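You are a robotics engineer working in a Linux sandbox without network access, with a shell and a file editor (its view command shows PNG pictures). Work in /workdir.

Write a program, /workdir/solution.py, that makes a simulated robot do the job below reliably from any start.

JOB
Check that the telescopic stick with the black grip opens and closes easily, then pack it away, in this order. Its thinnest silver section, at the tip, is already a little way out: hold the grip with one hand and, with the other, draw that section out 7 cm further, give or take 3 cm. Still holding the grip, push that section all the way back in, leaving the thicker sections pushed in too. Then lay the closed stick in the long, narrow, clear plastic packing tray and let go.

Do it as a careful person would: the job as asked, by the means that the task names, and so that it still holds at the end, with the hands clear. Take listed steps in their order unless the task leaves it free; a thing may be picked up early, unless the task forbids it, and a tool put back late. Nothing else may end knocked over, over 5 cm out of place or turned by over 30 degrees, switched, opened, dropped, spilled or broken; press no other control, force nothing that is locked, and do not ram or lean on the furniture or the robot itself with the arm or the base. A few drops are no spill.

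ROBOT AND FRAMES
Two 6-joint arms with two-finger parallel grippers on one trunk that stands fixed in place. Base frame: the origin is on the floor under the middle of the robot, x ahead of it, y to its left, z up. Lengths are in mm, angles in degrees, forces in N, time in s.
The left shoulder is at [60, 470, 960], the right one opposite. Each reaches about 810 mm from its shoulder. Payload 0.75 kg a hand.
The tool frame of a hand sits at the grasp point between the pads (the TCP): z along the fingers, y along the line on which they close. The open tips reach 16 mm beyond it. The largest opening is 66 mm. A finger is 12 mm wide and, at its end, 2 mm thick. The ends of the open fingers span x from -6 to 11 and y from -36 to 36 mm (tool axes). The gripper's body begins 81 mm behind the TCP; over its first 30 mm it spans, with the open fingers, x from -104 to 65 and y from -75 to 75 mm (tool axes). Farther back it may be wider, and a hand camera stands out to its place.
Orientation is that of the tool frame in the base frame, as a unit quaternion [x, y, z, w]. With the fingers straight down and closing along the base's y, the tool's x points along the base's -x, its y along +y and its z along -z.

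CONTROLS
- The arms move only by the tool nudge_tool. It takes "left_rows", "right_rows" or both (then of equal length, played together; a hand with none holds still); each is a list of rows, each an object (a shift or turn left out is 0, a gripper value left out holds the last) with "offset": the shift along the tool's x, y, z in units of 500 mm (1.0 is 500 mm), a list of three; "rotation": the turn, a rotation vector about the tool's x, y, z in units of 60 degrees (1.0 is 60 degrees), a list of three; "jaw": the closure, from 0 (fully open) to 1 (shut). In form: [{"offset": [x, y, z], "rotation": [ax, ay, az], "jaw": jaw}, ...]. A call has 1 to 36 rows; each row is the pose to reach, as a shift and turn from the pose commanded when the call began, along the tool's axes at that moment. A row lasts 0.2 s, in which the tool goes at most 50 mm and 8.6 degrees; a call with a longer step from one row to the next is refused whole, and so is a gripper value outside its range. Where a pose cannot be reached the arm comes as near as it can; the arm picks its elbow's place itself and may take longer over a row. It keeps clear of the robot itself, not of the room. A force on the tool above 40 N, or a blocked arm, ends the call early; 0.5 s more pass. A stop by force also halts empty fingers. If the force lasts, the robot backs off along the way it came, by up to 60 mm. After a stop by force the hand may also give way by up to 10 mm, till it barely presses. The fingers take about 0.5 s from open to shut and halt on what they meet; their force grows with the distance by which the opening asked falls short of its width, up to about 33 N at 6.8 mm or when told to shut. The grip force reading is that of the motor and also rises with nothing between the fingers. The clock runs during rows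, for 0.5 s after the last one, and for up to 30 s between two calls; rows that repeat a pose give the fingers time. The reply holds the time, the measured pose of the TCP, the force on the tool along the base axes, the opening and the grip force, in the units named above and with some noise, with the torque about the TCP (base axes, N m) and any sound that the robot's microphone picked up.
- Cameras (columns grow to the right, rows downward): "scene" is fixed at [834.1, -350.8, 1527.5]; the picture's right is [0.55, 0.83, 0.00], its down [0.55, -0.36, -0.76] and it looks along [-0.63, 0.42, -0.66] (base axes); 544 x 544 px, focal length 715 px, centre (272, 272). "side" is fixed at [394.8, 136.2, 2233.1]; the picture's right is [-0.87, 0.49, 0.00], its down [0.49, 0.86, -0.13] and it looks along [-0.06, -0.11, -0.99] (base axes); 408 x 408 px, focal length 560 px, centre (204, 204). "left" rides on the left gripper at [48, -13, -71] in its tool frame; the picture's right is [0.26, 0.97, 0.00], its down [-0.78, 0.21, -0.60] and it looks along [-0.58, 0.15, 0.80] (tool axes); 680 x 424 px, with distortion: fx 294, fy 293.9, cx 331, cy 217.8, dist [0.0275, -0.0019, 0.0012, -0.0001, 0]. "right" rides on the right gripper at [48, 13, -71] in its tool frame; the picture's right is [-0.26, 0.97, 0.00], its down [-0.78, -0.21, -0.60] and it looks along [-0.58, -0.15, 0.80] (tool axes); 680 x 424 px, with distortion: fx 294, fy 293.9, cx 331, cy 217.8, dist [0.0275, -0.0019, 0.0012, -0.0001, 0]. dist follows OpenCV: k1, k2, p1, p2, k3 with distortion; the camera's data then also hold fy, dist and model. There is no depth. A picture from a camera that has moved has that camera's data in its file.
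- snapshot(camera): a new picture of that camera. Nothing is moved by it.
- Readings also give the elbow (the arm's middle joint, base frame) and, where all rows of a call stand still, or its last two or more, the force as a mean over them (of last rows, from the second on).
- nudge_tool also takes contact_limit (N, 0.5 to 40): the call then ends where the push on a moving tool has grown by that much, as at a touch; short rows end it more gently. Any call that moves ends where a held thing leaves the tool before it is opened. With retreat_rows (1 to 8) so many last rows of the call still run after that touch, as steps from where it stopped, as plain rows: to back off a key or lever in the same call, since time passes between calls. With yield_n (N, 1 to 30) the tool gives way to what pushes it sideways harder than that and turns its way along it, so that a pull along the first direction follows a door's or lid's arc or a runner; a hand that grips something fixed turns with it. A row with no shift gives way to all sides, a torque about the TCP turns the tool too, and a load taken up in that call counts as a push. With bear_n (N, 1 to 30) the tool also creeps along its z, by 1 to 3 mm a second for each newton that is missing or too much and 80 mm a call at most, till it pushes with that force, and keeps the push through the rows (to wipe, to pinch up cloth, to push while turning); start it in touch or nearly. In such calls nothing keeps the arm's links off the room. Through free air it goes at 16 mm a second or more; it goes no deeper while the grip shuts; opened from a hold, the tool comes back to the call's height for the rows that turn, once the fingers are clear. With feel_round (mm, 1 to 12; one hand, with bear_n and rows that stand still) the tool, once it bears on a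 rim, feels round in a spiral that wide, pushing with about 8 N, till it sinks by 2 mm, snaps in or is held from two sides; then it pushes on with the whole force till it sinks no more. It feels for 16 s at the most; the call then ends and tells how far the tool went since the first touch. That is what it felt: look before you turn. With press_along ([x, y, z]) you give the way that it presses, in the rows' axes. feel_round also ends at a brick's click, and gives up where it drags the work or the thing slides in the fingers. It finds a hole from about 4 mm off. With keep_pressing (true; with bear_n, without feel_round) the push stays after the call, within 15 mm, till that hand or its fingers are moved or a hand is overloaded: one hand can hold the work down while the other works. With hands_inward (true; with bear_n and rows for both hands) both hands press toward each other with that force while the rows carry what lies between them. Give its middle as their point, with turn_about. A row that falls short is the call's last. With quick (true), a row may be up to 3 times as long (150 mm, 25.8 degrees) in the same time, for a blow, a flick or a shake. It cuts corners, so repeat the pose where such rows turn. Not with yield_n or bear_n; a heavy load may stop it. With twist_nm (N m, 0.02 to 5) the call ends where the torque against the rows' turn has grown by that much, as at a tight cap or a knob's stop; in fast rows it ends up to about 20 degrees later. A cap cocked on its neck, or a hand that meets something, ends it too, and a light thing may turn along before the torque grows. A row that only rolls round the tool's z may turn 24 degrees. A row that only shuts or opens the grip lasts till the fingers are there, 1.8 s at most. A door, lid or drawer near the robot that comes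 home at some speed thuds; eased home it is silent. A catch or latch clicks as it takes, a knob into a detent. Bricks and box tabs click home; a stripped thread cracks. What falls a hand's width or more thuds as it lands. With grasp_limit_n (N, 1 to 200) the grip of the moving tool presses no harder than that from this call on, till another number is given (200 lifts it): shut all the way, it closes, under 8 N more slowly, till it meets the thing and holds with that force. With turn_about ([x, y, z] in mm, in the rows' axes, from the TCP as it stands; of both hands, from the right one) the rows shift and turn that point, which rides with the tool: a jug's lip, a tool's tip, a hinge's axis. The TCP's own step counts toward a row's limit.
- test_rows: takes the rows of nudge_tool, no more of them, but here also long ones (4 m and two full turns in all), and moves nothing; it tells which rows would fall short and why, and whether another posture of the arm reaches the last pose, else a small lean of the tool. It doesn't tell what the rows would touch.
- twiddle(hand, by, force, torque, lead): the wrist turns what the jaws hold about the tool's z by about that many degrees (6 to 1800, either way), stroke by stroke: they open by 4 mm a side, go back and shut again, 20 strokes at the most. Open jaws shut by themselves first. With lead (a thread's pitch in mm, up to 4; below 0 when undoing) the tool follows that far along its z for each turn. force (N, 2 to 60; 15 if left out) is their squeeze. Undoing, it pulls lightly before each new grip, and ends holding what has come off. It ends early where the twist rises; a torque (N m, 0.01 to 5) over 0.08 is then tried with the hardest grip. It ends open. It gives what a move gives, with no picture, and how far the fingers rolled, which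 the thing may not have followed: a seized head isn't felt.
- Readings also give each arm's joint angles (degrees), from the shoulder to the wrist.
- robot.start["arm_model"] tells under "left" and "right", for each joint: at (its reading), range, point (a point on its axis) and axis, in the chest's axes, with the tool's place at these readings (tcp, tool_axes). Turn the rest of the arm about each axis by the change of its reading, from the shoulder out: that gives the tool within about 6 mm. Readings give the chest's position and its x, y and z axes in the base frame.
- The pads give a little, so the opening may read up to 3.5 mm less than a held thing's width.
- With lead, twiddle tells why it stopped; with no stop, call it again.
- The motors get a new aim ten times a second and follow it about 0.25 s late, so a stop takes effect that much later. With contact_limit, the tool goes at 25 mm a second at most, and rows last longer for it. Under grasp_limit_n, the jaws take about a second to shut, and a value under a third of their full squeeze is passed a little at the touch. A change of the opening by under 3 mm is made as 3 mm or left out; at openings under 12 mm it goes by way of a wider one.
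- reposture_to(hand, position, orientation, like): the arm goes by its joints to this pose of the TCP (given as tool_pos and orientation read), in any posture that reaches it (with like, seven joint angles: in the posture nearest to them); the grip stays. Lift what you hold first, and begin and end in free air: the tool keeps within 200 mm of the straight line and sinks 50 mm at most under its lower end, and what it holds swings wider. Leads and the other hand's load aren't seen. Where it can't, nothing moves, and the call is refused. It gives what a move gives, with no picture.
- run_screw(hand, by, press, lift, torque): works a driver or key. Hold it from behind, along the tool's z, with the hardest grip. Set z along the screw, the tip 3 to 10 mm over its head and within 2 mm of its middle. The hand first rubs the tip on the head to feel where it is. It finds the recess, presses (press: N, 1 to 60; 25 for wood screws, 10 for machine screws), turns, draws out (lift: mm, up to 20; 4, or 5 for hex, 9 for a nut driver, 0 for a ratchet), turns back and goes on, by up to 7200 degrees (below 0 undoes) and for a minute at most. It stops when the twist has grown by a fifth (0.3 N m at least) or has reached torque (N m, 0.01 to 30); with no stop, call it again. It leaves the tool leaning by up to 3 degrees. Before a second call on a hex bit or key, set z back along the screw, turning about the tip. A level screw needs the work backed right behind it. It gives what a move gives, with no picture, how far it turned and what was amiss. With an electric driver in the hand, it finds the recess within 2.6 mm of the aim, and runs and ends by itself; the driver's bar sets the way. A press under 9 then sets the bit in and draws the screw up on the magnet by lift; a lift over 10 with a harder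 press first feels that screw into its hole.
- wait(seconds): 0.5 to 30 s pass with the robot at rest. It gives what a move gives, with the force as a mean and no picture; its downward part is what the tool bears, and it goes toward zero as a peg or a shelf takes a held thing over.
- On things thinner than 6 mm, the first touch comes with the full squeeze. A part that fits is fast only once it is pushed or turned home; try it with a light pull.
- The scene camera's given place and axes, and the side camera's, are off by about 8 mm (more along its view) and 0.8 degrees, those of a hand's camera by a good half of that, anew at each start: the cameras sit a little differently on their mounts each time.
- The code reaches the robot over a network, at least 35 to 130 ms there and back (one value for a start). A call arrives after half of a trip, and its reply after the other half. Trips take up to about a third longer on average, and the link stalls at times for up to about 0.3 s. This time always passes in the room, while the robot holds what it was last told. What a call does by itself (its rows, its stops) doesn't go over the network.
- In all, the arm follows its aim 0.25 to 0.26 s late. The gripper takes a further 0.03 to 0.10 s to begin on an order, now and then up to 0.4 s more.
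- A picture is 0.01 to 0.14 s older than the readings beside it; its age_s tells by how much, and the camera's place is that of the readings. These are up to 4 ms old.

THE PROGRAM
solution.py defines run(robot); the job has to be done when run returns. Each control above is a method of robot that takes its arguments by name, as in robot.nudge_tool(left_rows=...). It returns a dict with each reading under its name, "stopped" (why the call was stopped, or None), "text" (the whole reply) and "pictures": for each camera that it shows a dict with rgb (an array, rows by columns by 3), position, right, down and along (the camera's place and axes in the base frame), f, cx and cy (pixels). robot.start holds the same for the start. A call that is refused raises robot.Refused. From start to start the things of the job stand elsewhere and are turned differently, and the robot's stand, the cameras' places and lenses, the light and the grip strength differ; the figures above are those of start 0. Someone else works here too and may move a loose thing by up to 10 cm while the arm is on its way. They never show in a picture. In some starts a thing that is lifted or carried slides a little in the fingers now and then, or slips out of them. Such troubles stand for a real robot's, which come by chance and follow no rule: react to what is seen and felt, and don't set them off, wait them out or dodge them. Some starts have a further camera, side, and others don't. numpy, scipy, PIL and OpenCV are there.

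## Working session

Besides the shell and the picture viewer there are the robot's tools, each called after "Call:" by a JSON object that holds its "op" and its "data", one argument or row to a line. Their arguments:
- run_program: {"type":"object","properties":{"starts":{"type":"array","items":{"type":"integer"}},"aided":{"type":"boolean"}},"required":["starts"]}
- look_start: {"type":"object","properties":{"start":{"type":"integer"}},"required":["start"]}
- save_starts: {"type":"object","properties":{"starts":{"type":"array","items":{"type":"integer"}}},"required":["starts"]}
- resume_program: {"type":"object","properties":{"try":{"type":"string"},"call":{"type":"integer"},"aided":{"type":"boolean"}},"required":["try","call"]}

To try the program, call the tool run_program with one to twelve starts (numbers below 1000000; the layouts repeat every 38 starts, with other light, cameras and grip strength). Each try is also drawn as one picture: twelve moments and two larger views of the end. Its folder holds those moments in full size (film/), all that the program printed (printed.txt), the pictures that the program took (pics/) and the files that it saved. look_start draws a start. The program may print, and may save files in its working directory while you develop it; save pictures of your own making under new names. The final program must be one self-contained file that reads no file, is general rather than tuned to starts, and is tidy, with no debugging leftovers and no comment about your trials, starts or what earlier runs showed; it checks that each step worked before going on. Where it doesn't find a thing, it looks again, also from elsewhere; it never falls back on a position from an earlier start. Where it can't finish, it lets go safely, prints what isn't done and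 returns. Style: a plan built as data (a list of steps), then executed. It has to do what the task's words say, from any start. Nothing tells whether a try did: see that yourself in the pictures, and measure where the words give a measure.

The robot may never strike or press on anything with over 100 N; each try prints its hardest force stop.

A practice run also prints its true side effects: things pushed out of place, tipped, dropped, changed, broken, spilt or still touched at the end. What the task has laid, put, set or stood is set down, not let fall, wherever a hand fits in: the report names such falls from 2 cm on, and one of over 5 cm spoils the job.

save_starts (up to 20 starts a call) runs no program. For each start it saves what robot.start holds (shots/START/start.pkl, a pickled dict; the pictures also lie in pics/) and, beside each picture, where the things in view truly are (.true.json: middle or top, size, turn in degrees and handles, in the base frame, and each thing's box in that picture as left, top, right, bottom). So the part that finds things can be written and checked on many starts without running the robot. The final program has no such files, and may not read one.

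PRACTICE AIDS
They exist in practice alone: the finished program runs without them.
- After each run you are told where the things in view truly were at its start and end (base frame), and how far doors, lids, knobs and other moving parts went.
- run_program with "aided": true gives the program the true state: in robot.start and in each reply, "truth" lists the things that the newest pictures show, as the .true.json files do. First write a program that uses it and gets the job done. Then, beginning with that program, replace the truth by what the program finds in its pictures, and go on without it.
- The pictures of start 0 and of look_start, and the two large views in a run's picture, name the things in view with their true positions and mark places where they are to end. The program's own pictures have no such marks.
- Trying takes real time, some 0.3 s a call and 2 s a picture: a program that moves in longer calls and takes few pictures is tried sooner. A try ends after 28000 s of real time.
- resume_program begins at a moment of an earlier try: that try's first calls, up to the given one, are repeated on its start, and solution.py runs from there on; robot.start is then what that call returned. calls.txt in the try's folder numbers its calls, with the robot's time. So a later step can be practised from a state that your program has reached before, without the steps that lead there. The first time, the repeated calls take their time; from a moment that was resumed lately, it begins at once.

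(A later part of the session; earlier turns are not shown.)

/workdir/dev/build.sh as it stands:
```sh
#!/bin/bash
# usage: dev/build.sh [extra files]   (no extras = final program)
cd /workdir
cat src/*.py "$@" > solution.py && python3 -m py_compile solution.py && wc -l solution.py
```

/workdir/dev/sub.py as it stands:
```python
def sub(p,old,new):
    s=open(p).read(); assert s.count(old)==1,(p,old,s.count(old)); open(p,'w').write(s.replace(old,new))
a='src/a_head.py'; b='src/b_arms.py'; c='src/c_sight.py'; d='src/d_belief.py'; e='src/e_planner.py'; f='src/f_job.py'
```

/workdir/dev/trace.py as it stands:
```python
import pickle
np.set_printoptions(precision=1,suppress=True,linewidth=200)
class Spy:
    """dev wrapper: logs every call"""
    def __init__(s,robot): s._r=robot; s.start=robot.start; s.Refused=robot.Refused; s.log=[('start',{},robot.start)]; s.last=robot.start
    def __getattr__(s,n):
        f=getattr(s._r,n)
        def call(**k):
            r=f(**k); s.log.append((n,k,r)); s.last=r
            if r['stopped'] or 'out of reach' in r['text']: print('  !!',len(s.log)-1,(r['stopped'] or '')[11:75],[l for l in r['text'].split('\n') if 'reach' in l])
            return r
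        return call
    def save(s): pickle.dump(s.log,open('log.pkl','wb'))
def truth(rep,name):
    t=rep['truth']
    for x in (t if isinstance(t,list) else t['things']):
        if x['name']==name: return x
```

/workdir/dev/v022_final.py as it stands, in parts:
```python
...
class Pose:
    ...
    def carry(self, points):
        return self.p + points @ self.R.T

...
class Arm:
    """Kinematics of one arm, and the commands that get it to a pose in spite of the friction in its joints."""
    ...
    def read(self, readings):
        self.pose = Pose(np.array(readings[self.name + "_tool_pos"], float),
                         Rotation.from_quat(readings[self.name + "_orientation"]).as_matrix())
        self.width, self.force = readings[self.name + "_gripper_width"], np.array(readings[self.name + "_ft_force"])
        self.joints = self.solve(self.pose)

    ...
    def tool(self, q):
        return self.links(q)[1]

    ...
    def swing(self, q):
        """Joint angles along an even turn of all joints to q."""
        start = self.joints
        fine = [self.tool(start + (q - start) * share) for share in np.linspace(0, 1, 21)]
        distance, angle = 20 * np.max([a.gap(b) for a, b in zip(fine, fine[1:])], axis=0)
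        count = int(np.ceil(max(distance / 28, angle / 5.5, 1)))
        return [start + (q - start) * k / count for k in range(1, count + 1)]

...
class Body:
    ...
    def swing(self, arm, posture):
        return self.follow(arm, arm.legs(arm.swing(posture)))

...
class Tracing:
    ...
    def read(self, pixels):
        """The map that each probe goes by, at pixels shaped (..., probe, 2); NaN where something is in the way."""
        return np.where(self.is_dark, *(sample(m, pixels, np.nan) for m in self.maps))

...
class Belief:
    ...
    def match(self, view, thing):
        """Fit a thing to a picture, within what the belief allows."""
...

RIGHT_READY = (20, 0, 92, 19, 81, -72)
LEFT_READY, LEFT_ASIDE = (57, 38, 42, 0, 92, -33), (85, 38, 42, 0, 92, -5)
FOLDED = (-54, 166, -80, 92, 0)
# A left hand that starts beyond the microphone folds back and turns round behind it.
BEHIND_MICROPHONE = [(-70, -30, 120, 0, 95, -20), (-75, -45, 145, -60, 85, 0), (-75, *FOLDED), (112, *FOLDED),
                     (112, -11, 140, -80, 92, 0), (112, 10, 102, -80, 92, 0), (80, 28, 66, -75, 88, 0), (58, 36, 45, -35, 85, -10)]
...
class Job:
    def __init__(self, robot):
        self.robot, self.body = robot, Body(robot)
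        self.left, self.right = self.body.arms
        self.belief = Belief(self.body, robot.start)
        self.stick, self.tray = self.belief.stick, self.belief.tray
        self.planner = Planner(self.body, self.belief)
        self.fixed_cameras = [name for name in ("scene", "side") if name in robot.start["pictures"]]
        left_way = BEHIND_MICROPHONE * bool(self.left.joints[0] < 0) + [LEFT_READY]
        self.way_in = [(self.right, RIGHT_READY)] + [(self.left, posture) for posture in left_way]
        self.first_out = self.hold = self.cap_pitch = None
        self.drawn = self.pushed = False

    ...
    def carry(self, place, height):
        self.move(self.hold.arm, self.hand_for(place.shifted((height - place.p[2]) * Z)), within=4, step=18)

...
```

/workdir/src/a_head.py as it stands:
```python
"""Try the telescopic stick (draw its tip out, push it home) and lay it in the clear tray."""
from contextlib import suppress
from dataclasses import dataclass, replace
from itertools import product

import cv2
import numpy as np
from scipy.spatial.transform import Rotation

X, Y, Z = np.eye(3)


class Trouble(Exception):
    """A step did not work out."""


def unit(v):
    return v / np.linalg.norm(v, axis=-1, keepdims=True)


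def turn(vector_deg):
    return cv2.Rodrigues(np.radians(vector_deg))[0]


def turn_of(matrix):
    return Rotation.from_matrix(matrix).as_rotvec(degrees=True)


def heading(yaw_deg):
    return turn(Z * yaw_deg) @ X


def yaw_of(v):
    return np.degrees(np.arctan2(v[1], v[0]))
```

```bash
cd /workdir && python3 - <<'E'
import re,glob
for d in sorted(glob.glob('runs/021_*')):
    try: L=open(d+'/dbg.txt').read().split('\n')
    except: continue
    last=None;ctx=''
    for l in L:
        if l.startswith((' > ','== ')): ctx=l[:60]
        m=re.match(r'   (#\d+) tray .*\|T \[(.*?)\] yaw(\S+)',l)
        if m:
            v=[float(x) for x in m[2].split()]
            if last and max(abs(a-b) for a,b in zip(v,last))>1.5: print(d[5:],m[1],last,'->',v,ctx)
            last=v
E
sed -n '/== pack/,$p' runs/021_start22/dbg.txt | cut -c1-200 | grep -v "^        "
```

```text
021_start22 #178 [653.0, 127.0, 937.0] -> [648.0, 127.0, 937.0]  > #160 carry [638.7 140.6 956.2] 969.2857142857143
== pack #154 t161.9 cal['left', 'right'] 
   #155 move right [ 502.9 -120.5 1005.2] miss[-0.2  2.4 -4.2] 0.4deg n1 F[19.7 13.6  4.5] elbow1148
 > #156 lift
   #157 move left [500.2  56.6 977. ] miss[-0.2 -1.2  1.8] 0.3deg n1 F[12.1 -8.8  2.7] elbow1188
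   #160 stick [500.5  39.3 969.8] yaw-89.8 dip0.2 out0.0 |T [512.  42. 970.] yaw0.0 tip42.0 dz0.0
   #160 tray [641.4 123.7 929.6] yaw-84.6 |T [653. 127. 937.] yaw-85.0
 > #160 carry [638.7 140.6 956.2] 969.2857142857143
   #161 move left [634.7 157.3 979. ] miss[ 0.4  0.  -0.8] 0.7deg n1 F[-2.2  2.2 -4.4] elbow1154
   #166 stick [639.1 142.7 968.6] yaw-84.8 dip0.2 out0.0 |T [650. 146. 968.] yaw6.0 tip42.2 dz0.0
   #166 tray [641.5 123.7 929.6] yaw-84.7 |T [653. 127. 937.] yaw-85.0
   #170 stick [639.  142.8 968.5] yaw-84.8 dip0.2 out0.0 |T [650. 146. 968.] yaw6.0 tip42.2 dz0.0
   #170 tray [641.5 123.7 929.5] yaw-84.7 |T [653. 127. 937.] yaw-85.0
   #174 move left [634.9 157.5 966. ] miss[ 0.3  0.8 -2.4] 0.2deg n4 F[-8.2  3.8 -6.3] elbow1155
   #178 stick [638.9 140.9 954.7] yaw-84.7 dip-0.0 out0.0 |T [650. 144. 954.] yaw6.0 tip42.2 dz0.0
   #178 tray [636.8 123.4 929.4] yaw-83.5 |T [648. 127. 937.] yaw-83.0
   #180 move left [629.4 157.  966. ] miss[-0.2 -1.4 -1.6] 0.1deg n2 F[ 2.  -0.4 -2.1] elbow1165
   #184 stick [633.6 138.9 954. ] yaw-83.4 dip0.1 out0.0 |T [645. 142. 954.] yaw7.0 tip42.3 dz0.0
   #184 tray [636.8 123.3 929.4] yaw-83.5 |T [648. 127. 937.] yaw-83.0
 > #184 let_go 28.7
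   #190 stick [637.2 139.5 944.7] yaw-83.5 dip0.1 out0.0 |T [649. 143. 945.] yaw7.0 tip42.3 dz0.0
   #190 tray [635.4 123.2 929.5] yaw-83.4 |T [647. 127. 937.] yaw-83.0
== check #190 t196.4 cal['left', 'right'] 
   #196 stick [637.2 139.6 944.5] yaw-83.4 dip-0.1 out0.2 |T [649. 143. 945.] yaw7.0 tip42.3 dz0.0
   #196 tray [635.2 123.3 929.5] yaw-83.3 |T [647. 127. 937.] yaw-83.0
The stick has been opened and closed, and lies in the tray.
```

```bash
cd /workdir && python3 - <<'E'
exec(open('dev/sub.py').read())
sub(f,'''RIGHT_READY = (20, 0, 92, 19, 81, -72)
''','''RIGHT_READY = (20, 0, 92, 19, 81, -72)
PAST_WALL = 35.0        # a right hand that starts beside the practice wall first turns inward at the waist
''')
sub(f,'''        left_way = BEHIND_MICROPHONE * bool(self.left.joints[0] < 0) + [LEFT_READY]
        self.way_in = [(self.right, RIGHT_READY)] + [(self.left, posture) for posture in left_way]
''','''        right_way = [(max(self.right.joints[0], PAST_WALL), *self.right.joints[1:]), RIGHT_READY]
        left_way = BEHIND_MICROPHONE * bool(self.left.joints[0] < 0) + [LEFT_READY]
        self.way_in = [(self.right, posture) for posture in right_way] + [(self.left, posture) for posture in left_way]
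''')
E
dev/build.sh && python3 - <<'E'
import sys; sys.path.insert(0,'/workdir')
import pickle,numpy as np, solution as S
np.set_printoptions(precision=0,suppress=True,linewidth=200)
s=pickle.load(open('/workdir/shots/35/start.pkl','rb'))
print(s['left_tool_pos'])
a=S.Arm('right',s)
g=np.linspace(0,1,9)
box=np.array([[-104+169*u,-75+150*v,z] for u in g for v in g for z in(-81,-111,-160)]+[[x,y,z] for x in(-20,24) for y,z in((-36,16),(36,16),(-67,-42),(67,-42))])
lo,hi=np.array([360,-745,930]),np.array([560,-475,1230])
def gap(q):
    c=a.tool(q).carry(box); return np.linalg.norm(np.maximum(np.maximum(lo-c,c-hi),0),axis=1).min()
q0=a.joints
print('old',np.array([gap(q) for q in [q0]+a.swing(np.array(S.RIGHT_READY,float))]))
q1=np.r_[35,q0[1:]]
print('new',np.array([gap(q) for q in [q0]+a.swing(q1)])); a.joints=q1
print('   ',np.array([gap(q) for q in a.swing(np.array(S.RIGHT_READY,float))]))
E
```

```text
1340 solution.py
[290.2, 204.1, 1131.0]
old [ 8.  3.  0.  0.  0.  0.  0.  0.  0.  0.  0.  0.  2.  2. 14. 26. 39. 53. 67. 81.]
new [  8.   8.   8.  13.  33.  58.  80. 101.]
    [97. 90. 77. 69. 68. 67. 68. 70. 73. 76. 79. 81.]
```

Call:
{"op": "run_program", "data": {
  "starts": [3037,3075,3002,3012,3013,3019,3023,3026,3028,3030,3031,3032]
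}}

```text
start 3037: the program ran to its end; ended at 176 s after 155 calls; force stops 0; side effects: none; picture: runs/024_start3037/film.png
truly, at the start (base frame, mm): telescopic stick middle [406.0, 238.0, 940.0], turned -79.0 degrees; stick tip section middle [392.0, 163.0, 940.0], slid to 35.0 (shut 0.0, open 218.0); clear packing tray middle [510.0, 156.0, 937.0], turned -77.0 degrees; stick fourth section middle [402.0, 218.0, 940.0], slid to 0.0 (shut 0.0, open 218.0); stick third section middle [403.0, 222.0, 940.0], slid to 0.0 (shut 0.0, open 218.0); stick second section middle [404.0, 226.0, 940.0], slid to 0.0 (shut 0.0, open 218.0); stick first section middle [404.0, 230.0, 940.0], slid to 0.0 (shut 0.0, open 218.0); practice wall middle [460.0, -610.0, 1080.0], turned 90.0 degrees; practice wall hatch middle [520.0, -608.0, 1014.0], turned to 0.0 degrees (shut 0.0, open 130.0); wrist cord middle [496.0, 380.0, 932.0]; foam windscreen middle [198.0, 482.0, 1300.0], turned 72.0 degrees; zip case lid middle [462.0, 455.0, 945.0], turned to 167.3 degrees (shut 0.0, open 178.0); camera light button middle [630.0, 189.0, 956.0], slid to -0.0 (shut 0.0, open 2.0); camera power button middle [632.0, 172.0, 956.0], slid to -0.0 (shut 0.0, open 2.0); white charging lead middle [445.0, 475.0, 940.0]; inspection camera middle [630.0, 189.0, 943.0], turned 98.0 degrees
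truly, at the end (base frame, mm): telescopic stick middle [509.0, 172.0, 945.0], turned 13.0 degrees; stick tip section middle [518.0, 131.0, 945.0], slid to 0.0 (shut 0.0, open 218.0); clear packing tray middle [510.0, 156.0, 937.0], turned -77.0 degrees; practice drain pipe middle [698.0, -390.0, 990.0], turned 90.0 degrees; practice wall middle [460.0, -610.0, 1080.0], turned 90.0 degrees; mirror tip middle [645.0, -75.0, 952.0], turned 68.0 degrees; practice wall hatch middle [520.0, -608.0, 1014.0], turned to 0.0 degrees (shut 0.0, open 130.0); meter pin cover middle [657.0, -526.0, 942.0], turned 100.0 degrees; magnet tip middle [660.0, -30.0, 956.0], turned 63.0 degrees; hook tip middle [645.0, 15.0, 960.0], turned 59.0 degrees; moisture meter middle [668.0, -590.0, 942.0], turned 100.0 degrees
truly, parts that move: stick tip section slides from 0 (shut) to 218 (open) mm: 35 at the start, -0 to 104.2 on the way, 0 at the end; stick fourth section slides from 0 (shut) to 218 (open) mm: 0 at the start, 0 to 0.6 on the way, 0 at the end; stick third section slides from 0 (shut) to 218 (open) mm: 0 at the start, 0 to 0.5 on the way, 0 at the end; stick second section slides from 0 (shut) to 218 (open) mm: 0 at the start, 0 to 0.5 on the way, 0 at the end; stick first section slides from 0 (shut) to 218 (open) mm: 0 at the start, 0 to 0.4 on the way, 0 at the end; practice wall hatch turns from 0 (shut) to 130 (open) degrees: 0 at the start, 0 to 0 on the way, 0 at the end; zip case lid turns from 0 (shut) to 178 (open) degrees: 167.3 at the start, 167.3 to 167.3 on the way, 167.3 at the end; camera light button slides from 0 (shut) to 2 (open) mm: -0 at the start, -0 to -0 on the way, -0 at the end
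Setback while trying to take the black grip in the left hand: things lie otherwise than was planned for.
The stick has been opened and closed, and lies in the tray.

start 3075: the program ran to its end; ended at 220 s after 185 calls; force stops 0; side effects: none; picture: runs/024_start3075/film.png
truly, at the start (base frame, mm): telescopic stick middle [406.0, 238.0, 940.0], turned -79.0 degrees; stick tip section middle [392.0, 163.0, 940.0], slid to 35.0 (shut 0.0, open 218.0); clear packing tray middle [510.0, 156.0, 937.0], turned -77.0 degrees; stick fourth section middle [402.0, 218.0, 940.0], slid to 0.0 (shut 0.0, open 218.0); stick third section middle [403.0, 222.0, 940.0], slid to 0.0 (shut 0.0, open 218.0); stick second section middle [404.0, 226.0, 940.0], slid to 0.0 (shut 0.0, open 218.0); stick first section middle [404.0, 230.0, 940.0], slid to 0.0 (shut 0.0, open 218.0); practice wall middle [460.0, -610.0, 1080.0], turned 90.0 degrees; wrist cord middle [496.0, 380.0, 932.0]; zip case lid middle [462.0, 455.0, 945.0], turned to 167.3 degrees (shut 0.0, open 178.0); camera light button middle [630.0, 189.0, 956.0], slid to -0.0 (shut 0.0, open 2.0); white charging lead middle [445.0, 475.0, 940.0]; camera power button middle [632.0, 172.0, 956.0], slid to -0.0 (shut 0.0, open 2.0); inspection camera middle [630.0, 189.0, 943.0], turned 98.0 degrees; quick start card middle [496.0, 460.0, 943.0], turned 95.0 degrees; lid pocket cord middle [508.0, 461.0, 950.0]
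truly, at the end (base frame, mm): telescopic stick middle [511.0, 173.0, 945.0], turned -167.0 degrees; stick tip section middle [520.0, 132.0, 945.0], slid to 0.0 (shut 0.0, open 218.0); clear packing tray middle [514.0, 157.0, 937.0], turned -77.0 degrees; practice drain pipe middle [698.0, -390.0, 990.0], turned 90.0 degrees; mirror tip middle [645.0, -75.0, 952.0], turned 68.0 degrees; practice wall middle [460.0, -610.0, 1080.0], turned 90.0 degrees; magnet tip middle [660.0, -30.0, 956.0], turned 63.0 degrees; hook tip middle [645.0, 15.0, 960.0], turned 59.0 degrees
truly, parts that move: stick tip section slides from 0 (shut) to 218 (open) mm: 35 at the start, -0 to 110.3 on the way, 0 at the end; stick fourth section slides from 0 (shut) to 218 (open) mm: 0 at the start, 0 to 0.6 on the way, 0 at the end; stick third section slides from 0 (shut) to 218 (open) mm: 0 at the start, 0 to 0.6 on the way, 0 at the end; stick second section slides from 0 (shut) to 218 (open) mm: 0 at the start, 0 to 0.5 on the way, 0 at the end; stick first section slides from 0 (shut) to 218 (open) mm: 0 at the start, 0 to 0.5 on the way, 0 at the end; zip case lid turns from 0 (shut) to 178 (open) degrees: 167.3 at the start, 167.3 to 167.3 on the way, 167.3 at the end; camera light button slides from 0 (shut) to 2 (open) mm: -0 at the start, -0 to -0 on the way, -0 at the end; camera power button slides from 0 (shut) to 2 (open) mm: -0 at the start, -0 to -0 on the way, -0 at the end
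Setback while trying to take the black grip in the left hand: things lie otherwise than was planned for.
Setback while trying to draw the tip section out by 7 cm: the right hand does not see the stick.
The stick has been opened and closed, and lies in the tray.

start 3002: the simulator could not run this start; take another

start 3012: the program ran to its end; ended at 144 s after 130 calls; force stops 0; side effects: none; picture: runs/024_start3012/film.png
truly, at the start (base frame, mm): telescopic stick middle [456.0, 188.0, 940.0], turned -79.0 degrees; stick tip section middle [442.0, 113.0, 940.0], slid to 35.0 (shut 0.0, open 218.0); clear packing tray middle [610.0, 137.0, 937.0], turned 92.0 degrees; wrist cord middle [546.0, 330.0, 932.0]; zip case lid middle [512.0, 405.0, 945.0], turned to 167.3 degrees (shut 0.0, open 178.0); lid pocket cord middle [516.0, 407.0, 950.0]; white charging lead middle [495.0, 425.0, 940.0]; lid pocket cord middle [532.0, 408.0, 950.0]; lid pocket cord middle [545.0, 410.0, 950.0]; quick start card middle [546.0, 410.0, 943.0], turned 95.0 degrees; lid pocket cord middle [558.0, 411.0, 950.0]; small white plug middle [554.0, 421.0, 944.0], turned 95.0 degrees; big white plug middle [549.0, 435.0, 941.0], turned 95.0 degrees; zip case middle [504.0, 492.0, 940.0], turned 95.0 degrees; camera light button middle [680.0, 139.0, 956.0], slid to -0.0 (shut 0.0, open 2.0); camera power button middle [682.0, 122.0, 956.0], slid to -0.0 (shut 0.0, open 2.0)
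truly, at the end (base frame, mm): telescopic stick middle [612.0, 153.0, 945.0], turned 2.0 degrees; stick tip section middle [614.0, 111.0, 945.0], slid to 0.0 (shut 0.0, open 218.0); clear packing tray middle [609.0, 137.0, 937.0], turned 92.0 degrees; mirror tip middle [695.0, -125.0, 952.0], turned 68.0 degrees; magnet tip middle [710.0, -80.0, 956.0], turned 63.0 degrees; practice drain pipe middle [748.0, -440.0, 990.0], turned 90.0 degrees; practice wall middle [510.0, -660.0, 1080.0], turned 90.0 degrees; hook tip middle [695.0, -35.0, 960.0], turned 59.0 degrees; practice wall hatch middle [570.0, -658.0, 1014.0], turned to 0.0 degrees (shut 0.0, open 130.0)
truly, parts that move: stick tip section slides from 0 (shut) to 218 (open) mm: 35 at the start, -0 to 103.8 on the way, 0 at the end; zip case lid turns from 0 (shut) to 178 (open) degrees: 167.3 at the start, 167.3 to 167.3 on the way, 167.3 at the end; camera light button slides from 0 (shut) to 2 (open) mm: -0 at the start, -0 to -0 on the way, -0 at the end; camera power button slides from 0 (shut) to 2 (open) mm: -0 at the start, -0 to -0 on the way, -0 at the end; practice wall hatch turns from 0 (shut) to 130 (open) degrees: 0 at the start, 0 to 0 on the way, 0 at the end; stick fourth section slides from 0 (shut) to 218 (open) mm: 0 at the start, 0 to 0.6 on the way, 0 at the end; stick third section slides from 0 (shut) to 218 (open) mm: 0 at the start, 0 to 0.5 on the way, 0 at the end; stick second section slides from 0 (shut) to 218 (open) mm: 0 at the start, 0 to 0.5 on the way, 0 at the end
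The stick has been opened and closed, and lies in the tray.

start 3013: the program ran to its end; ended at 168 s after 134 calls; force stops 0; side effects: none; picture: runs/024_start3013/film.png
truly, at the start (base frame, mm): telescopic stick middle [456.0, 88.0, 940.0], turned -79.0 degrees; stick tip section middle [442.0, 13.0, 940.0], slid to 35.0 (shut 0.0, open 218.0); clear packing tray middle [572.0, -47.0, 937.0], turned 75.0 degrees; stick second section middle [454.0, 76.0, 940.0], slid to 0.0 (shut 0.0, open 218.0); stick first section middle [454.0, 80.0, 940.0], slid to 0.0 (shut 0.0, open 218.0); foam windscreen middle [248.0, 332.0, 1300.0], turned 72.0 degrees; microphone middle [286.0, 362.0, 1254.0], turned to 0.0 degrees (shut 0.0, open 25.0); wrist cord middle [546.0, 230.0, 932.0]; zip case lid middle [512.0, 305.0, 945.0], turned to 167.3 degrees (shut 0.0, open 178.0); lid pocket cord middle [516.0, 307.0, 950.0]; white charging lead middle [495.0, 325.0, 940.0]; lid pocket cord middle [532.0, 308.0, 950.0]; lid pocket cord middle [545.0, 310.0, 950.0]; quick start card middle [546.0, 310.0, 943.0], turned 95.0 degrees; lid pocket cord middle [558.0, 311.0, 950.0]; small white plug middle [554.0, 321.0, 944.0], turned 95.0 degrees
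truly, at the end (base frame, mm): telescopic stick middle [576.0, -31.0, 945.0], turned 165.0 degrees; stick tip section middle [565.0, -71.0, 945.0], slid to 0.0 (shut 0.0, open 218.0); clear packing tray middle [572.0, -47.0, 937.0], turned 75.0 degrees; stick fourth section middle [571.0, -51.0, 945.0], slid to 0.0 (shut 0.0, open 218.0); stick third section middle [572.0, -47.0, 945.0], slid to 0.0 (shut 0.0, open 218.0); stick second section middle [573.0, -43.0, 945.0], slid to 0.0 (shut 0.0, open 218.0); stick first section middle [574.0, -40.0, 945.0], slid to 0.0 (shut 0.0, open 218.0); mirror tip middle [695.0, -225.0, 952.0], turned 68.0 degrees; magnet tip middle [710.0, -180.0, 956.0], turned 63.0 degrees; hook tip middle [695.0, -135.0, 960.0], turned 59.0 degrees; camera power button middle [682.0, 22.0, 956.0], slid to -0.0 (shut 0.0, open 2.0); camera light button middle [680.0, 39.0, 956.0], slid to -0.0 (shut 0.0, open 2.0); inspection camera middle [680.0, 39.0, 943.0], turned 98.0 degrees; practice drain pipe middle [748.0, -540.0, 990.0], turned 90.0 degrees
truly, parts that move: stick tip section slides from 0 (shut) to 218 (open) mm: 35 at the start, -0 to 104.3 on the way, 0 at the end; stick second section slides from 0 (shut) to 218 (open) mm: 0 at the start, 0 to 0.5 on the way, 0 at the end; stick first section slides from 0 (shut) to 218 (open) mm: 0 at the start, 0 to 0.4 on the way, 0 at the end; microphone turns from 0 (shut) to 25 (open) degrees: 0 at the start, 0 to 0 on the way, 0 at the end; zip case lid turns from 0 (shut) to 178 (open) degrees: 167.3 at the start, 167.3 to 167.4 on the way, 167.4 at the end; camera light button slides from 0 (shut) to 2 (open) mm: -0 at the start, -0 to -0 on the way, -0 at the end; camera power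 button slides from 0 (shut) to 2 (open) mm: -0 at the start, -0 to -0 on the way, -0 at the end; stick third section slides from 0 (shut) to 218 (open) mm: 0 at the start, 0 to 0.5 on the way, 0 at the end
The stick has been opened and closed, and lies in the tray.

start 3019: the program ran to its end; ended at 196 s after 169 calls; force stops 0; side effects: none; picture: runs/024_start3019/film.png
truly, at the start (base frame, mm): telescopic stick middle [506.0, 238.0, 940.0], turned -79.0 degrees; stick tip section middle [492.0, 163.0, 940.0], slid to 35.0 (shut 0.0, open 218.0); clear packing tray middle [609.0, 78.0, 937.0], turned -94.0 degrees; microphone lead middle [405.0, 665.0, 1211.0]; microphone middle [336.0, 512.0, 1254.0], turned to 0.0 degrees (shut 0.0, open 25.0); microphone bracket middle [351.0, 591.0, 1335.0], turned to 0.0 degrees (shut 0.0, open -25.0); foam windscreen middle [298.0, 482.0, 1300.0], turned 72.0 degrees; boom lock knob middle [376.0, 641.0, 1367.0], turned to 0.0 degrees (shut 0.0, open 120.0); warranty card middle [447.0, 605.0, 930.0], turned 107.0 degrees; specification leaflet middle [486.0, 649.0, 931.0], its own corners [[551.0, 592.0, 930.0], [552.0, 607.0, 931.0], [413.0, 620.0, 931.0], [412.0, 605.0, 931.0]], 57% lying open; zip case middle [554.0, 542.0, 940.0], turned 95.0 degrees; camera box middle [599.0, 790.0, 976.0], turned -1.0 degrees; upper boom arm middle [509.0, 891.0, 1347.0], turned to 0.0 degrees (shut 0.0, open -30.0); white charging lead middle [545.0, 475.0, 940.0]; case zip middle [604.0, 596.0, 948.0], slid to 0.0 (shut 104.0, open 0.0); zip case lid middle [562.0, 455.0, 945.0], turned to 167.3 degrees (shut 0.0, open 178.0)
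truly, at the end (base frame, mm): telescopic stick middle [607.0, 95.0, 944.0], turned 175.0 degrees; stick tip section middle [603.0, 53.0, 944.0], slid to 0.0 (shut 0.0, open 218.0); clear packing tray middle [609.0, 78.0, 937.0], turned -94.0 degrees; practice wall middle [560.0, -610.0, 1080.0], turned 90.0 degrees; mirror tip middle [745.0, -75.0, 952.0], turned 68.0 degrees; practice drain pipe middle [798.0, -390.0, 990.0], turned 90.0 degrees
truly, parts that move: stick tip section slides from 0 (shut) to 218 (open) mm: 35 at the start, -0 to 101.8 on the way, 0 at the end; microphone turns from 0 (shut) to 25 (open) degrees: 0 at the start, 0 to 0 on the way, 0 at the end; microphone bracket turns from 0 (shut) to -25 (open) degrees: 0 at the start, 0 to 0 on the way, 0 at the end; boom lock knob turns from 0 (shut) to 120 (open) degrees: 0 at the start, 0 to 0 on the way, 0 at the end; upper boom arm turns from 0 (shut) to -30 (open) degrees: 0 at the start, 0 to 0 on the way, 0 at the end; case zip slides from 104 (shut) to 0 (open) mm: 0 at the start, 0 to 0 on the way, 0 at the end; zip case lid turns from 0 (shut) to 178 (open) degrees: 167.3 at the start, 167.3 to 167.3 on the way, 167.3 at the end; viewer power button slides from 0 (shut) to 2 (open) mm: -0 at the start, -0 to -0 on the way, -0 at the end
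Setback while trying to take the black grip in the left hand: things lie otherwise than was planned for.
The stick has been opened and closed, and lies in the tray.

start 3023: the program ran to its end; ended at 138 s after 132 calls; force stops 0; side effects: none; picture: runs/024_start3023/film.png
truly, at the start (base frame, mm): telescopic stick middle [456.0, 189.0, 940.0], turned -79.0 degrees; stick tip section middle [442.0, 113.0, 940.0], slid to 35.0 (shut 0.0, open 218.0); clear packing tray middle [556.0, 51.0, 937.0], turned -82.0 degrees; stick first section middle [454.0, 180.0, 940.0], slid to 0.0 (shut 0.0, open 218.0); wrist cord middle [546.0, 331.0, 932.0]; zip case lid middle [512.0, 406.0, 945.0], turned to 167.3 degrees (shut 0.0, open 178.0); lid pocket cord middle [516.0, 407.0, 950.0]; white charging lead middle [495.0, 425.0, 940.0]; lid pocket cord middle [532.0, 409.0, 950.0]; lid pocket cord middle [545.0, 410.0, 950.0]; quick start card middle [546.0, 410.0, 943.0], turned 95.0 degrees; lid pocket cord middle [558.0, 411.0, 950.0]; small white plug middle [553.0, 421.0, 944.0], turned 95.0 degrees; big white plug middle [549.0, 436.0, 941.0], turned 95.0 degrees; zip case middle [504.0, 493.0, 940.0], turned 95.0 degrees; camera light button middle [680.0, 139.0, 956.0], slid to -0.0 (shut 0.0, open 2.0)
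truly, at the end (base frame, mm): telescopic stick middle [553.0, 67.0, 945.0], turned 8.0 degrees; stick tip section middle [559.0, 26.0, 945.0], slid to 0.0 (shut 0.0, open 218.0); clear packing tray middle [556.0, 51.0, 937.0], turned -82.0 degrees; mirror tip middle [695.0, -125.0, 952.0], turned 68.0 degrees; stick first section middle [554.0, 59.0, 945.0], slid to 0.0 (shut 0.0, open 218.0); magnet tip middle [710.0, -80.0, 956.0], turned 63.0 degrees; practice drain pipe middle [748.0, -440.0, 990.0], turned 90.0 degrees; practice wall middle [510.0, -660.0, 1080.0], turned 90.0 degrees; hook tip middle [695.0, -35.0, 960.0], turned 59.0 degrees
truly, parts that move: stick tip section slides from 0 (shut) to 218 (open) mm: 35 at the start, -0 to 102.5 on the way, 0 at the end; stick first section slides from 0 (shut) to 218 (open) mm: 0 at the start, 0 to 0.4 on the way, 0 at the end; zip case lid turns from 0 (shut) to 178 (open) degrees: 167.3 at the start, 167.3 to 167.3 on the way, 167.3 at the end; camera light button slides from 0 (shut) to 2 (open) mm: -0 at the start, -0 to -0 on the way, -0 at the end; camera power button slides from 0 (shut) to 2 (open) mm: -0 at the start, -0 to -0 on the way, -0 at the end; stick fourth section slides from 0 (shut) to 218 (open) mm: 0 at the start, 0 to 0.5 on the way, 0 at the end; stick third section slides from 0 (shut) to 218 (open) mm: 0 at the start, 0 to 0.5 on the way, 0 at the end; stick second section slides from 0 (shut) to 218 (open) mm: 0 at the start, 0 to 0.4 on the way, 0 at the end
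The stick has been opened and closed, and lies in the tray.

start 3026: the program ran to its end; ended at 166 s after 134 calls; force stops 0; side effects: none; picture: runs/024_start3026/film.png
truly, at the start (base frame, mm): telescopic stick middle [456.0, 88.0, 940.0], turned -79.0 degrees; stick tip section middle [442.0, 13.0, 940.0], slid to 35.0 (shut 0.0, open 218.0); clear packing tray middle [534.0, 26.0, 937.0], turned 93.0 degrees; stick fourth section middle [452.0, 68.0, 940.0], slid to 0.0 (shut 0.0, open 218.0); stick third section middle [453.0, 72.0, 940.0], slid to 0.0 (shut 0.0, open 218.0); stick second section middle [454.0, 76.0, 940.0], slid to 0.0 (shut 0.0, open 218.0); stick first section middle [454.0, 80.0, 940.0], slid to 0.0 (shut 0.0, open 218.0); wrist cord middle [546.0, 230.0, 932.0]; zip case lid middle [512.0, 305.0, 945.0], turned to 167.3 degrees (shut 0.0, open 178.0); lid pocket cord middle [516.0, 307.0, 950.0]; white charging lead middle [495.0, 325.0, 940.0]; lid pocket cord middle [532.0, 308.0, 950.0]; lid pocket cord middle [545.0, 310.0, 950.0]; quick start card middle [546.0, 310.0, 943.0], turned 95.0 degrees; lid pocket cord middle [558.0, 311.0, 950.0]; small white plug middle [554.0, 321.0, 944.0], turned 95.0 degrees
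truly, at the end (base frame, mm): telescopic stick middle [538.0, 42.0, 945.0], turned 4.0 degrees; stick tip section middle [540.0, 1.0, 945.0], slid to 0.0 (shut 0.0, open 218.0); clear packing tray middle [534.0, 26.0, 937.0], turned 93.0 degrees; mirror tip middle [695.0, -225.0, 952.0], turned 68.0 degrees; magnet tip middle [710.0, -180.0, 956.0], turned 63.0 degrees; stick fourth section middle [539.0, 21.0, 945.0], slid to 0.0 (shut 0.0, open 218.0); hook tip middle [695.0, -135.0, 960.0], turned 59.0 degrees; stick third section middle [539.0, 25.0, 945.0], slid to 0.0 (shut 0.0, open 218.0); stick second section middle [539.0, 29.0, 945.0], slid to 0.0 (shut 0.0, open 218.0); stick first section middle [538.0, 33.0, 945.0], slid to 0.0 (shut 0.0, open 218.0); inspection camera middle [680.0, 39.0, 943.0], turned 98.0 degrees; practice drain pipe middle [748.0, -540.0, 990.0], turned 90.0 degrees
truly, parts that move: stick tip section slides from 0 (shut) to 218 (open) mm: 35 at the start, -0 to 104 on the way, 0 at the end; stick fourth section slides from 0 (shut) to 218 (open) mm: 0 at the start, 0 to 0.6 on the way, 0 at the end; stick third section slides from 0 (shut) to 218 (open) mm: 0 at the start, 0 to 0.5 on the way, 0 at the end; stick second section slides from 0 (shut) to 218 (open) mm: 0 at the start, 0 to 0.5 on the way, 0 at the end; stick first section slides from 0 (shut) to 218 (open) mm: 0 at the start, 0 to 0.4 on the way, 0 at the end; zip case lid turns from 0 (shut) to 178 (open) degrees: 167.3 at the start, 167.3 to 167.4 on the way, 167.4 at the end; camera light button slides from 0 (shut) to 2 (open) mm: -0 at the start, -0 to -0 on the way, -0 at the end; viewer power button slides from 0 (shut) to 2 (open) mm: -0 at the start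, -0 to -0 on the way, -0 at the end
The stick has been opened and closed, and lies in the tray.

start 3028: the program ran to its end; ended at 168 s after 154 calls; force stops 1, the hardest at 40 N; side effects: none; picture: runs/024_start3028/film.png
truly, at the start (base frame, mm): telescopic stick middle [506.0, 188.0, 940.0], turned -79.0 degrees; stick tip section middle [492.0, 113.0, 940.0], slid to 35.0 (shut 0.0, open 218.0); clear packing tray middle [641.0, 14.0, 937.0], turned 86.0 degrees; foam windscreen middle [298.0, 432.0, 1300.0], turned 72.0 degrees; microphone mute switch middle [369.0, 454.0, 1250.0], slid to 0.0 (shut 0.0, open 10.0); microphone middle [336.0, 462.0, 1254.0], turned to 0.0 degrees (shut 0.0, open 25.0); wrist cord middle [596.0, 330.0, 932.0]; zip case lid middle [562.0, 405.0, 945.0], turned to 167.3 degrees (shut 0.0, open 178.0); lid pocket cord middle [566.0, 407.0, 950.0]; white charging lead middle [545.0, 425.0, 940.0]; lid pocket cord middle [582.0, 408.0, 950.0]; lid pocket cord middle [595.0, 410.0, 950.0]; quick start card middle [596.0, 410.0, 943.0], turned 95.0 degrees; lid pocket cord middle [608.0, 411.0, 950.0]; microphone bracket middle [351.0, 541.0, 1335.0], turned to 0.0 degrees (shut 0.0, open -25.0); small white plug middle [604.0, 421.0, 944.0], turned 95.0 degrees
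truly, at the end (base frame, mm): telescopic stick middle [646.0, 33.0, 945.0], turned 176.0 degrees; stick tip section middle [642.0, -9.0, 945.0], slid to 0.0 (shut 0.0, open 218.0); clear packing tray middle [640.0, 16.0, 937.0], turned 86.0 degrees; mirror tip middle [745.0, -125.0, 952.0], turned 68.0 degrees; practice wall middle [560.0, -660.0, 1080.0], turned 90.0 degrees; magnet tip middle [760.0, -80.0, 956.0], turned 63.0 degrees; practice drain pipe middle [798.0, -440.0, 990.0], turned 90.0 degrees; practice wall hatch middle [620.0, -658.0, 1014.0], turned to 0.0 degrees (shut 0.0, open 130.0); hook tip middle [745.0, -35.0, 960.0], turned 59.0 degrees
truly, parts that move: stick tip section slides from 0 (shut) to 218 (open) mm: 35 at the start, -0 to 103.6 on the way, 0 at the end; microphone mute switch slides from 0 (shut) to 10 (open) mm: 0 at the start, 0 to 0 on the way, 0 at the end; microphone turns from 0 (shut) to 25 (open) degrees: 0 at the start, 0 to 0 on the way, 0 at the end; zip case lid turns from 0 (shut) to 178 (open) degrees: 167.3 at the start, 167.3 to 167.4 on the way, 167.4 at the end; microphone bracket turns from 0 (shut) to -25 (open) degrees: 0 at the start, 0 to 0 on the way, 0 at the end; practice wall hatch turns from 0 (shut) to 130 (open) degrees: 0 at the start, 0 to 0 on the way, 0 at the end; stick fourth section slides from 0 (shut) to 218 (open) mm: 0 at the start, 0 to 0.6 on the way, 0 at the end; stick third section slides from 0 (shut) to 218 (open) mm: 0 at the start, 0 to 0.5 on the way, 0 at the end
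The stick has been opened and closed, and lies in the tray.

start 3030: the program ran to its end; ended at 203 s after 162 calls; force stops 2, the hardest at 40 N; side effects: none; picture: runs/024_start3030/film.png
truly, at the start (base frame, mm): telescopic stick middle [356.0, 188.0, 940.0], turned -79.0 degrees; stick tip section middle [342.0, 113.0, 940.0], slid to 35.0 (shut 0.0, open 218.0); clear packing tray middle [482.0, 135.0, 937.0], turned -96.0 degrees; warranty card middle [297.0, 555.0, 930.0], turned 107.0 degrees; specification leaflet middle [336.0, 599.0, 931.0], its own corners [[401.0, 542.0, 930.0], [402.0, 557.0, 931.0], [263.0, 570.0, 931.0], [262.0, 555.0, 931.0]], 57% lying open; microphone lead middle [261.0, 614.0, 1212.0]; practice wall middle [410.0, -660.0, 1080.0], turned 90.0 degrees; camera box middle [449.0, 740.0, 976.0], turned -1.0 degrees; zip case middle [404.0, 492.0, 940.0], turned 95.0 degrees; case zip middle [454.0, 546.0, 948.0], slid to 0.0 (shut 104.0, open 0.0); user guide leaflet middle [477.0, 611.0, 931.0], its own corners [[544.0, 557.0, 930.0], [545.0, 572.0, 930.0], [405.0, 579.0, 930.0], [404.0, 564.0, 930.0]], 57% lying open; microphone middle [186.0, 462.0, 1254.0], turned to 0.0 degrees (shut 0.0, open 25.0); white charging lead middle [395.0, 425.0, 940.0]; microphone bracket middle [201.0, 541.0, 1335.0], turned to 0.0 degrees (shut 0.0, open -25.0); zip case lid middle [412.0, 405.0, 945.0], turned to 167.3 degrees (shut 0.0, open 178.0); lid pocket cord middle [416.0, 407.0, 950.0]
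truly, at the end (base frame, mm): telescopic stick middle [481.0, 152.0, 945.0], turned 173.0 degrees; stick tip section middle [476.0, 110.0, 945.0], slid to 0.0 (shut 0.0, open 218.0); clear packing tray middle [482.0, 135.0, 937.0], turned -96.0 degrees; mirror tip middle [595.0, -125.0, 952.0], turned 68.0 degrees; practice drain pipe middle [648.0, -440.0, 990.0], turned 90.0 degrees; magnet tip middle [610.0, -80.0, 956.0], turned 63.0 degrees; hook tip middle [595.0, -35.0, 960.0], turned 59.0 degrees; practice wall middle [410.0, -660.0, 1080.0], turned 90.0 degrees; steel parts dish middle [720.0, -35.0, 944.0], turned 90.0 degrees; stick second section middle [480.0, 139.0, 945.0], slid to 0.0 (shut 0.0, open 218.0); stick first section middle [480.0, 143.0, 945.0], slid to 0.0 (shut 0.0, open 218.0)
truly, parts that move: stick tip section slides from 0 (shut) to 218 (open) mm: 35 at the start, -0 to 102.6 on the way, 0 at the end; case zip slides from 104 (shut) to 0 (open) mm: 0 at the start, 0 to 0 on the way, 0 at the end; microphone turns from 0 (shut) to 25 (open) degrees: 0 at the start, 0 to 1.1 on the way, 1.1 at the end; microphone bracket turns from 0 (shut) to -25 (open) degrees: 0 at the start, 0 to 0 on the way, 0 at the end; zip case lid turns from 0 (shut) to 178 (open) degrees: 167.3 at the start, 167.3 to 167.3 on the way, 167.3 at the end; boom lock knob turns from 0 (shut) to 120 (open) degrees: 0 at the start, 0 to 0 on the way, 0 at the end; viewer power button slides from 0 (shut) to 2 (open) mm: -0 at the start, -0 to -0 on the way, -0 at the end; viewer still button slides from 0 (shut) to 2 (open) mm: -0 at the start, -0 to -0 on the way, -0 at the end
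Setback while trying to take the black grip in the left hand: things lie otherwise than was planned for.
The stick has been opened and closed, and lies in the tray.

start 3031: the program ran to its end; ended at 180 s after 167 calls; force stops 0; side effects: none; picture: runs/024_start3031/film.png
truly, at the start (base frame, mm): telescopic stick middle [506.0, 188.0, 940.0], turned -79.0 degrees; stick tip section middle [492.0, 113.0, 940.0], slid to 35.0 (shut 0.0, open 218.0); clear packing tray middle [672.0, 69.0, 937.0], turned 90.0 degrees; wrist cord middle [596.0, 330.0, 932.0]; zip case lid middle [562.0, 405.0, 945.0], turned to 167.3 degrees (shut 0.0, open 178.0); lid pocket cord middle [566.0, 407.0, 950.0]; white charging lead middle [545.0, 425.0, 940.0]; lid pocket cord middle [582.0, 408.0, 950.0]; lid pocket cord middle [595.0, 410.0, 950.0]; quick start card middle [596.0, 410.0, 943.0], turned 95.0 degrees; lid pocket cord middle [608.0, 411.0, 950.0]; small white plug middle [604.0, 421.0, 944.0], turned 95.0 degrees; big white plug middle [599.0, 435.0, 941.0], turned 95.0 degrees; zip case middle [554.0, 492.0, 940.0], turned 95.0 degrees; warranty card middle [447.0, 555.0, 930.0], turned 107.0 degrees
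truly, at the end (base frame, mm): telescopic stick middle [668.0, 86.0, 944.0], turned 179.0 degrees; stick tip section middle [667.0, 44.0, 944.0], slid to 0.0 (shut 0.0, open 218.0); clear packing tray middle [670.0, 69.0, 937.0], turned 90.0 degrees; mirror tip middle [745.0, -125.0, 952.0], turned 68.0 degrees; practice wall middle [560.0, -660.0, 1080.0], turned 90.0 degrees; magnet tip middle [760.0, -80.0, 956.0], turned 63.0 degrees; practice drain pipe middle [798.0, -440.0, 990.0], turned 90.0 degrees; hook tip middle [745.0, -35.0, 960.0], turned 59.0 degrees; practice wall hatch middle [620.0, -658.0, 1014.0], turned to 0.0 degrees (shut 0.0, open 130.0)
truly, parts that move: stick tip section slides from 0 (shut) to 218 (open) mm: 35 at the start, -0 to 104.2 on the way, 0 at the end; zip case lid turns from 0 (shut) to 178 (open) degrees: 167.3 at the start, 167.3 to 167.4 on the way, 167.4 at the end; camera power button slides from 0 (shut) to 2 (open) mm: -0 at the start, -0 to -0 on the way, -0 at the end; camera light button slides from 0 (shut) to 2 (open) mm: -0 at the start, -0 to -0 on the way, -0 at the end; practice wall hatch turns from 0 (shut) to 130 (open) degrees: 0 at the start, 0 to 0 on the way, 0 at the end; stick fourth section slides from 0 (shut) to 218 (open) mm: 0 at the start, 0 to 0.6 on the way, 0 at the end; stick third section slides from 0 (shut) to 218 (open) mm: 0 at the start, 0 to 0.5 on the way, 0 at the end; stick second section slides from 0 (shut) to 218 (open) mm: 0 at the start, 0 to 0.5 on the way, 0 at the end
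The stick has been opened and closed, and lies in the tray.

start 3032: the program ran to its end; ended at 158 s after 154 calls; force stops 5, the hardest at 40 N; side effects: none; picture: runs/024_start3032/film.png
truly, at the start (base frame, mm): telescopic stick middle [456.0, 88.0, 940.0], turned -79.0 degrees; stick tip section middle [442.0, 13.0, 940.0], slid to 35.0 (shut 0.0, open 218.0); clear packing tray middle [584.0, 20.0, 937.0], turned -88.0 degrees; stick fourth section middle [452.0, 68.0, 940.0], slid to 0.0 (shut 0.0, open 218.0); stick third section middle [453.0, 72.0, 940.0], slid to 0.0 (shut 0.0, open 218.0); stick second section middle [454.0, 76.0, 940.0], slid to 0.0 (shut 0.0, open 218.0); stick first section middle [454.0, 80.0, 940.0], slid to 0.0 (shut 0.0, open 218.0); wrist cord middle [546.0, 230.0, 932.0]; zip case lid middle [512.0, 305.0, 945.0], turned to 167.3 degrees (shut 0.0, open 178.0); lid pocket cord middle [516.0, 307.0, 950.0]; white charging lead middle [495.0, 325.0, 940.0]; lid pocket cord middle [532.0, 308.0, 950.0]; lid pocket cord middle [545.0, 310.0, 950.0]; quick start card middle [546.0, 310.0, 943.0], turned 95.0 degrees; lid pocket cord middle [558.0, 311.0, 950.0]; small white plug middle [554.0, 321.0, 944.0], turned 95.0 degrees
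truly, at the end (base frame, mm): telescopic stick middle [583.0, 36.0, 945.0], turned -178.0 degrees; stick tip section middle [584.0, -6.0, 945.0], slid to 0.0 (shut 0.0, open 218.0); clear packing tray middle [584.0, 20.0, 937.0], turned -88.0 degrees; mirror tip middle [695.0, -225.0, 952.0], turned 68.0 degrees; magnet tip middle [710.0, -180.0, 956.0], turned 63.0 degrees; hook tip middle [695.0, -135.0, 960.0], turned 59.0 degrees; camera power button middle [682.0, 22.0, 956.0], slid to -0.0 (shut 0.0, open 2.0); camera light button middle [680.0, 39.0, 956.0], slid to -0.0 (shut 0.0, open 2.0); inspection camera middle [680.0, 39.0, 943.0], turned 98.0 degrees; practice drain pipe middle [748.0, -540.0, 990.0], turned 90.0 degrees
truly, parts that move: stick tip section slides from 0 (shut) to 218 (open) mm: 35 at the start, -0 to 103.3 on the way, 0 at the end; stick fourth section slides from 0 (shut) to 218 (open) mm: 0 at the start, 0 to 0.6 on the way, 0 at the end; stick third section slides from 0 (shut) to 218 (open) mm: 0 at the start, 0 to 0.5 on the way, 0 at the end; stick second section slides from 0 (shut) to 218 (open) mm: 0 at the start, 0 to 0.5 on the way, 0 at the end; stick first section slides from 0 (shut) to 218 (open) mm: 0 at the start, 0 to 0.4 on the way, 0 at the end; zip case lid turns from 0 (shut) to 178 (open) degrees: 167.3 at the start, 167.3 to 167.4 on the way, 167.4 at the end; camera light button slides from 0 (shut) to 2 (open) mm: -0 at the start, -0 to -0 on the way, -0 at the end; camera power button slides from 0 (shut) to 2 (open) mm: -0 at the start, -0 to -0 on the way, -0 at the end
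The stick has been opened and closed, and lies in the tray.
```

```bash
cd /workdir && cp solution.py dev/v024_final.py && dev/build.sh dev/trace.py dev/hook.py && cat dev/kin.py | head -80
```

```text
1412 solution.py
import numpy as np
from scipy.spatial.transform import Rotation as Rot
def rot(ax,deg): return Rot.from_euler(ax,deg,degrees=True).as_matrix()
TOOL=np.array([[0,0,1.],[0,1,0],[-1,0,0]])
UP,OFF,FORE,HAND=300.,59.55,300.,200.
L1=np.hypot(UP,OFF); BEND=np.degrees(np.arctan2(OFF,UP))
SH={'left':np.array([60,470,960.]),'right':np.array([60,-470,960.])}; SG={'left':-1,'right':1}
def frames(h,q):
    s=SG[h]; A=rot('z',s*q[0]); B=A@rot('y',q[1]); corner=SH[h]+B@[0,0,UP]; el=corner+B@[OFF,0,0]
    C=A@rot('y',q[1]+q[2]-90); wr=el+C[:,0]*FORE; D=C@rot('x',s*q[3]); E=D@rot('y',q[4]); F=E@rot('x',s*q[5])
    return dict(B=B,corner=corner,el=el,C=C,D=D,wr=wr,E=E,R=F@TOOL,p=wr+F[:,0]*HAND)
def fk(h,q): f=frames(h,q); return f['p'],f['R']
def ik(h,p,R):
    s=SG[h]; w=p-R[:,2]*HAND-SH[h]; d=np.linalg.norm(w)
    if d>L1+FORE-.01: return None
    el=np.degrees(np.arctan2(w[2],np.hypot(*w[:2])))
    a=np.degrees(np.arccos((L1**2+d*d-FORE**2)/(2*L1*d))); b=np.degrees(np.arccos((FORE**2+d*d-L1**2)/(2*FORE*d)))
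    q1=s*np.degrees(np.arctan2(w[1],w[0])); q2=90-BEND-el-a; q3=90-q2-(el-b)
    M=(rot('z',s*q1)@rot('y',q2+q3-90)).T@R@TOOL.T
    e=Rot.from_matrix(M).as_euler('XYX',degrees=True)
    return np.array([q1,q2,q3,s*e[0],e[1],s*e[2]])
def box(o,R,lo,hi,step=10):
    ax=[np.linspace(a,b,max(2,int((b-a)/step)+1)) for a,b in zip(lo,hi)]
    P=np.stack(np.meshgrid(*ax,indexing='ij'),-1); m=np.ones(P.shape[:3],bool); m[1:-1,1:-1,1:-1]=False
    return o+P[m]@R.T
def cloud(h,q):
    f=frames(h,q)
    return dict(upper=np.vstack([box(SH[h],f['B'],(-17,-17,0),(17,17,300)),box(f['corner'],f['B'],(-18,-25,-25),(20,25,18)),box(f['corner'],f['B'],(20,-44,-20),(75,44,18))]),
      fore=np.vstack([box(f['el'],f['C'],(-15,-49,-17),(45,49,17)),box(f['el'],f['C'],(45,-30,-17),(65,30,17)),box(f['el'],f['C'],(60,-16,-16),(150,16,16)),box(f['el'],f['C'],(140,-20,-48),(200,20,20)),box(f['el'],f['D'],(200,-27,-20),(316,27,20))]),
      wrist=box(f['wr'],f['E'],(-15,-28,-20),(75,28,42)),
      hand=np.vstack([box(f['p'],f['R'],(-22,-75,-130),(22,75,-75)),box(f['p'],f['R'],(-104,-22,-135),(-20,22,-75)),box(f['p'],f['R'],(31,-30,-88),(65,30,-54)),box(f['p'],f['R'],(-10,-40,-75),(12,40,16))]))
MIC=[((-212,241,1305),(-202,249,1293),38,'foam'),((-180,266,1266),(-140,297,1217),26,'body'),((-140,297,1217),(-127,307,1201),20,'body'),((-121,312,1194),(-106,324,1175),6,'plug'),
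 ((-106,324,1175),(-87,341,1155),3,'lead'),((-87,341,1155),(-90,380,1150),3,'lead'),((-90,380,1150),(-108,440,1205),6,'lead'),((-108,440,1205),(-99,491,1327),6,'lead'),
 ((-167,296,1285),(-151,411,1368),16,'bracket'),((-151,411,1368),(163,905,1310),24,'boom')]
def clear(q,S,h='left'):
    best=(1e9,None,None); o=np.array([S[0],S[1],0.])
    for part,P in cloud(h,q).items():
        for a,b,r,n in MIC:
            a=np.array(a)+o;b=np.array(b)+o; t=np.clip((P-a)@(b-a)/((b-a)@(b-a)),0,1)
            d=np.linalg.norm(P-a-t[:,None]*(b-a),axis=1).min()-r
            if d<best[0]: best=(round(d),part,n)
    return best
def hold_rot(u,pitch,roll):
    """u: horizontal unit vector along which tool -x looks; roll about u"""
    yaw=np.degrees(np.arctan2(u[1],u[0]))
    return rot('z',yaw)@rot('x',roll)@rot('y',-pitch)@np.diag([-1.,1,-1])
```

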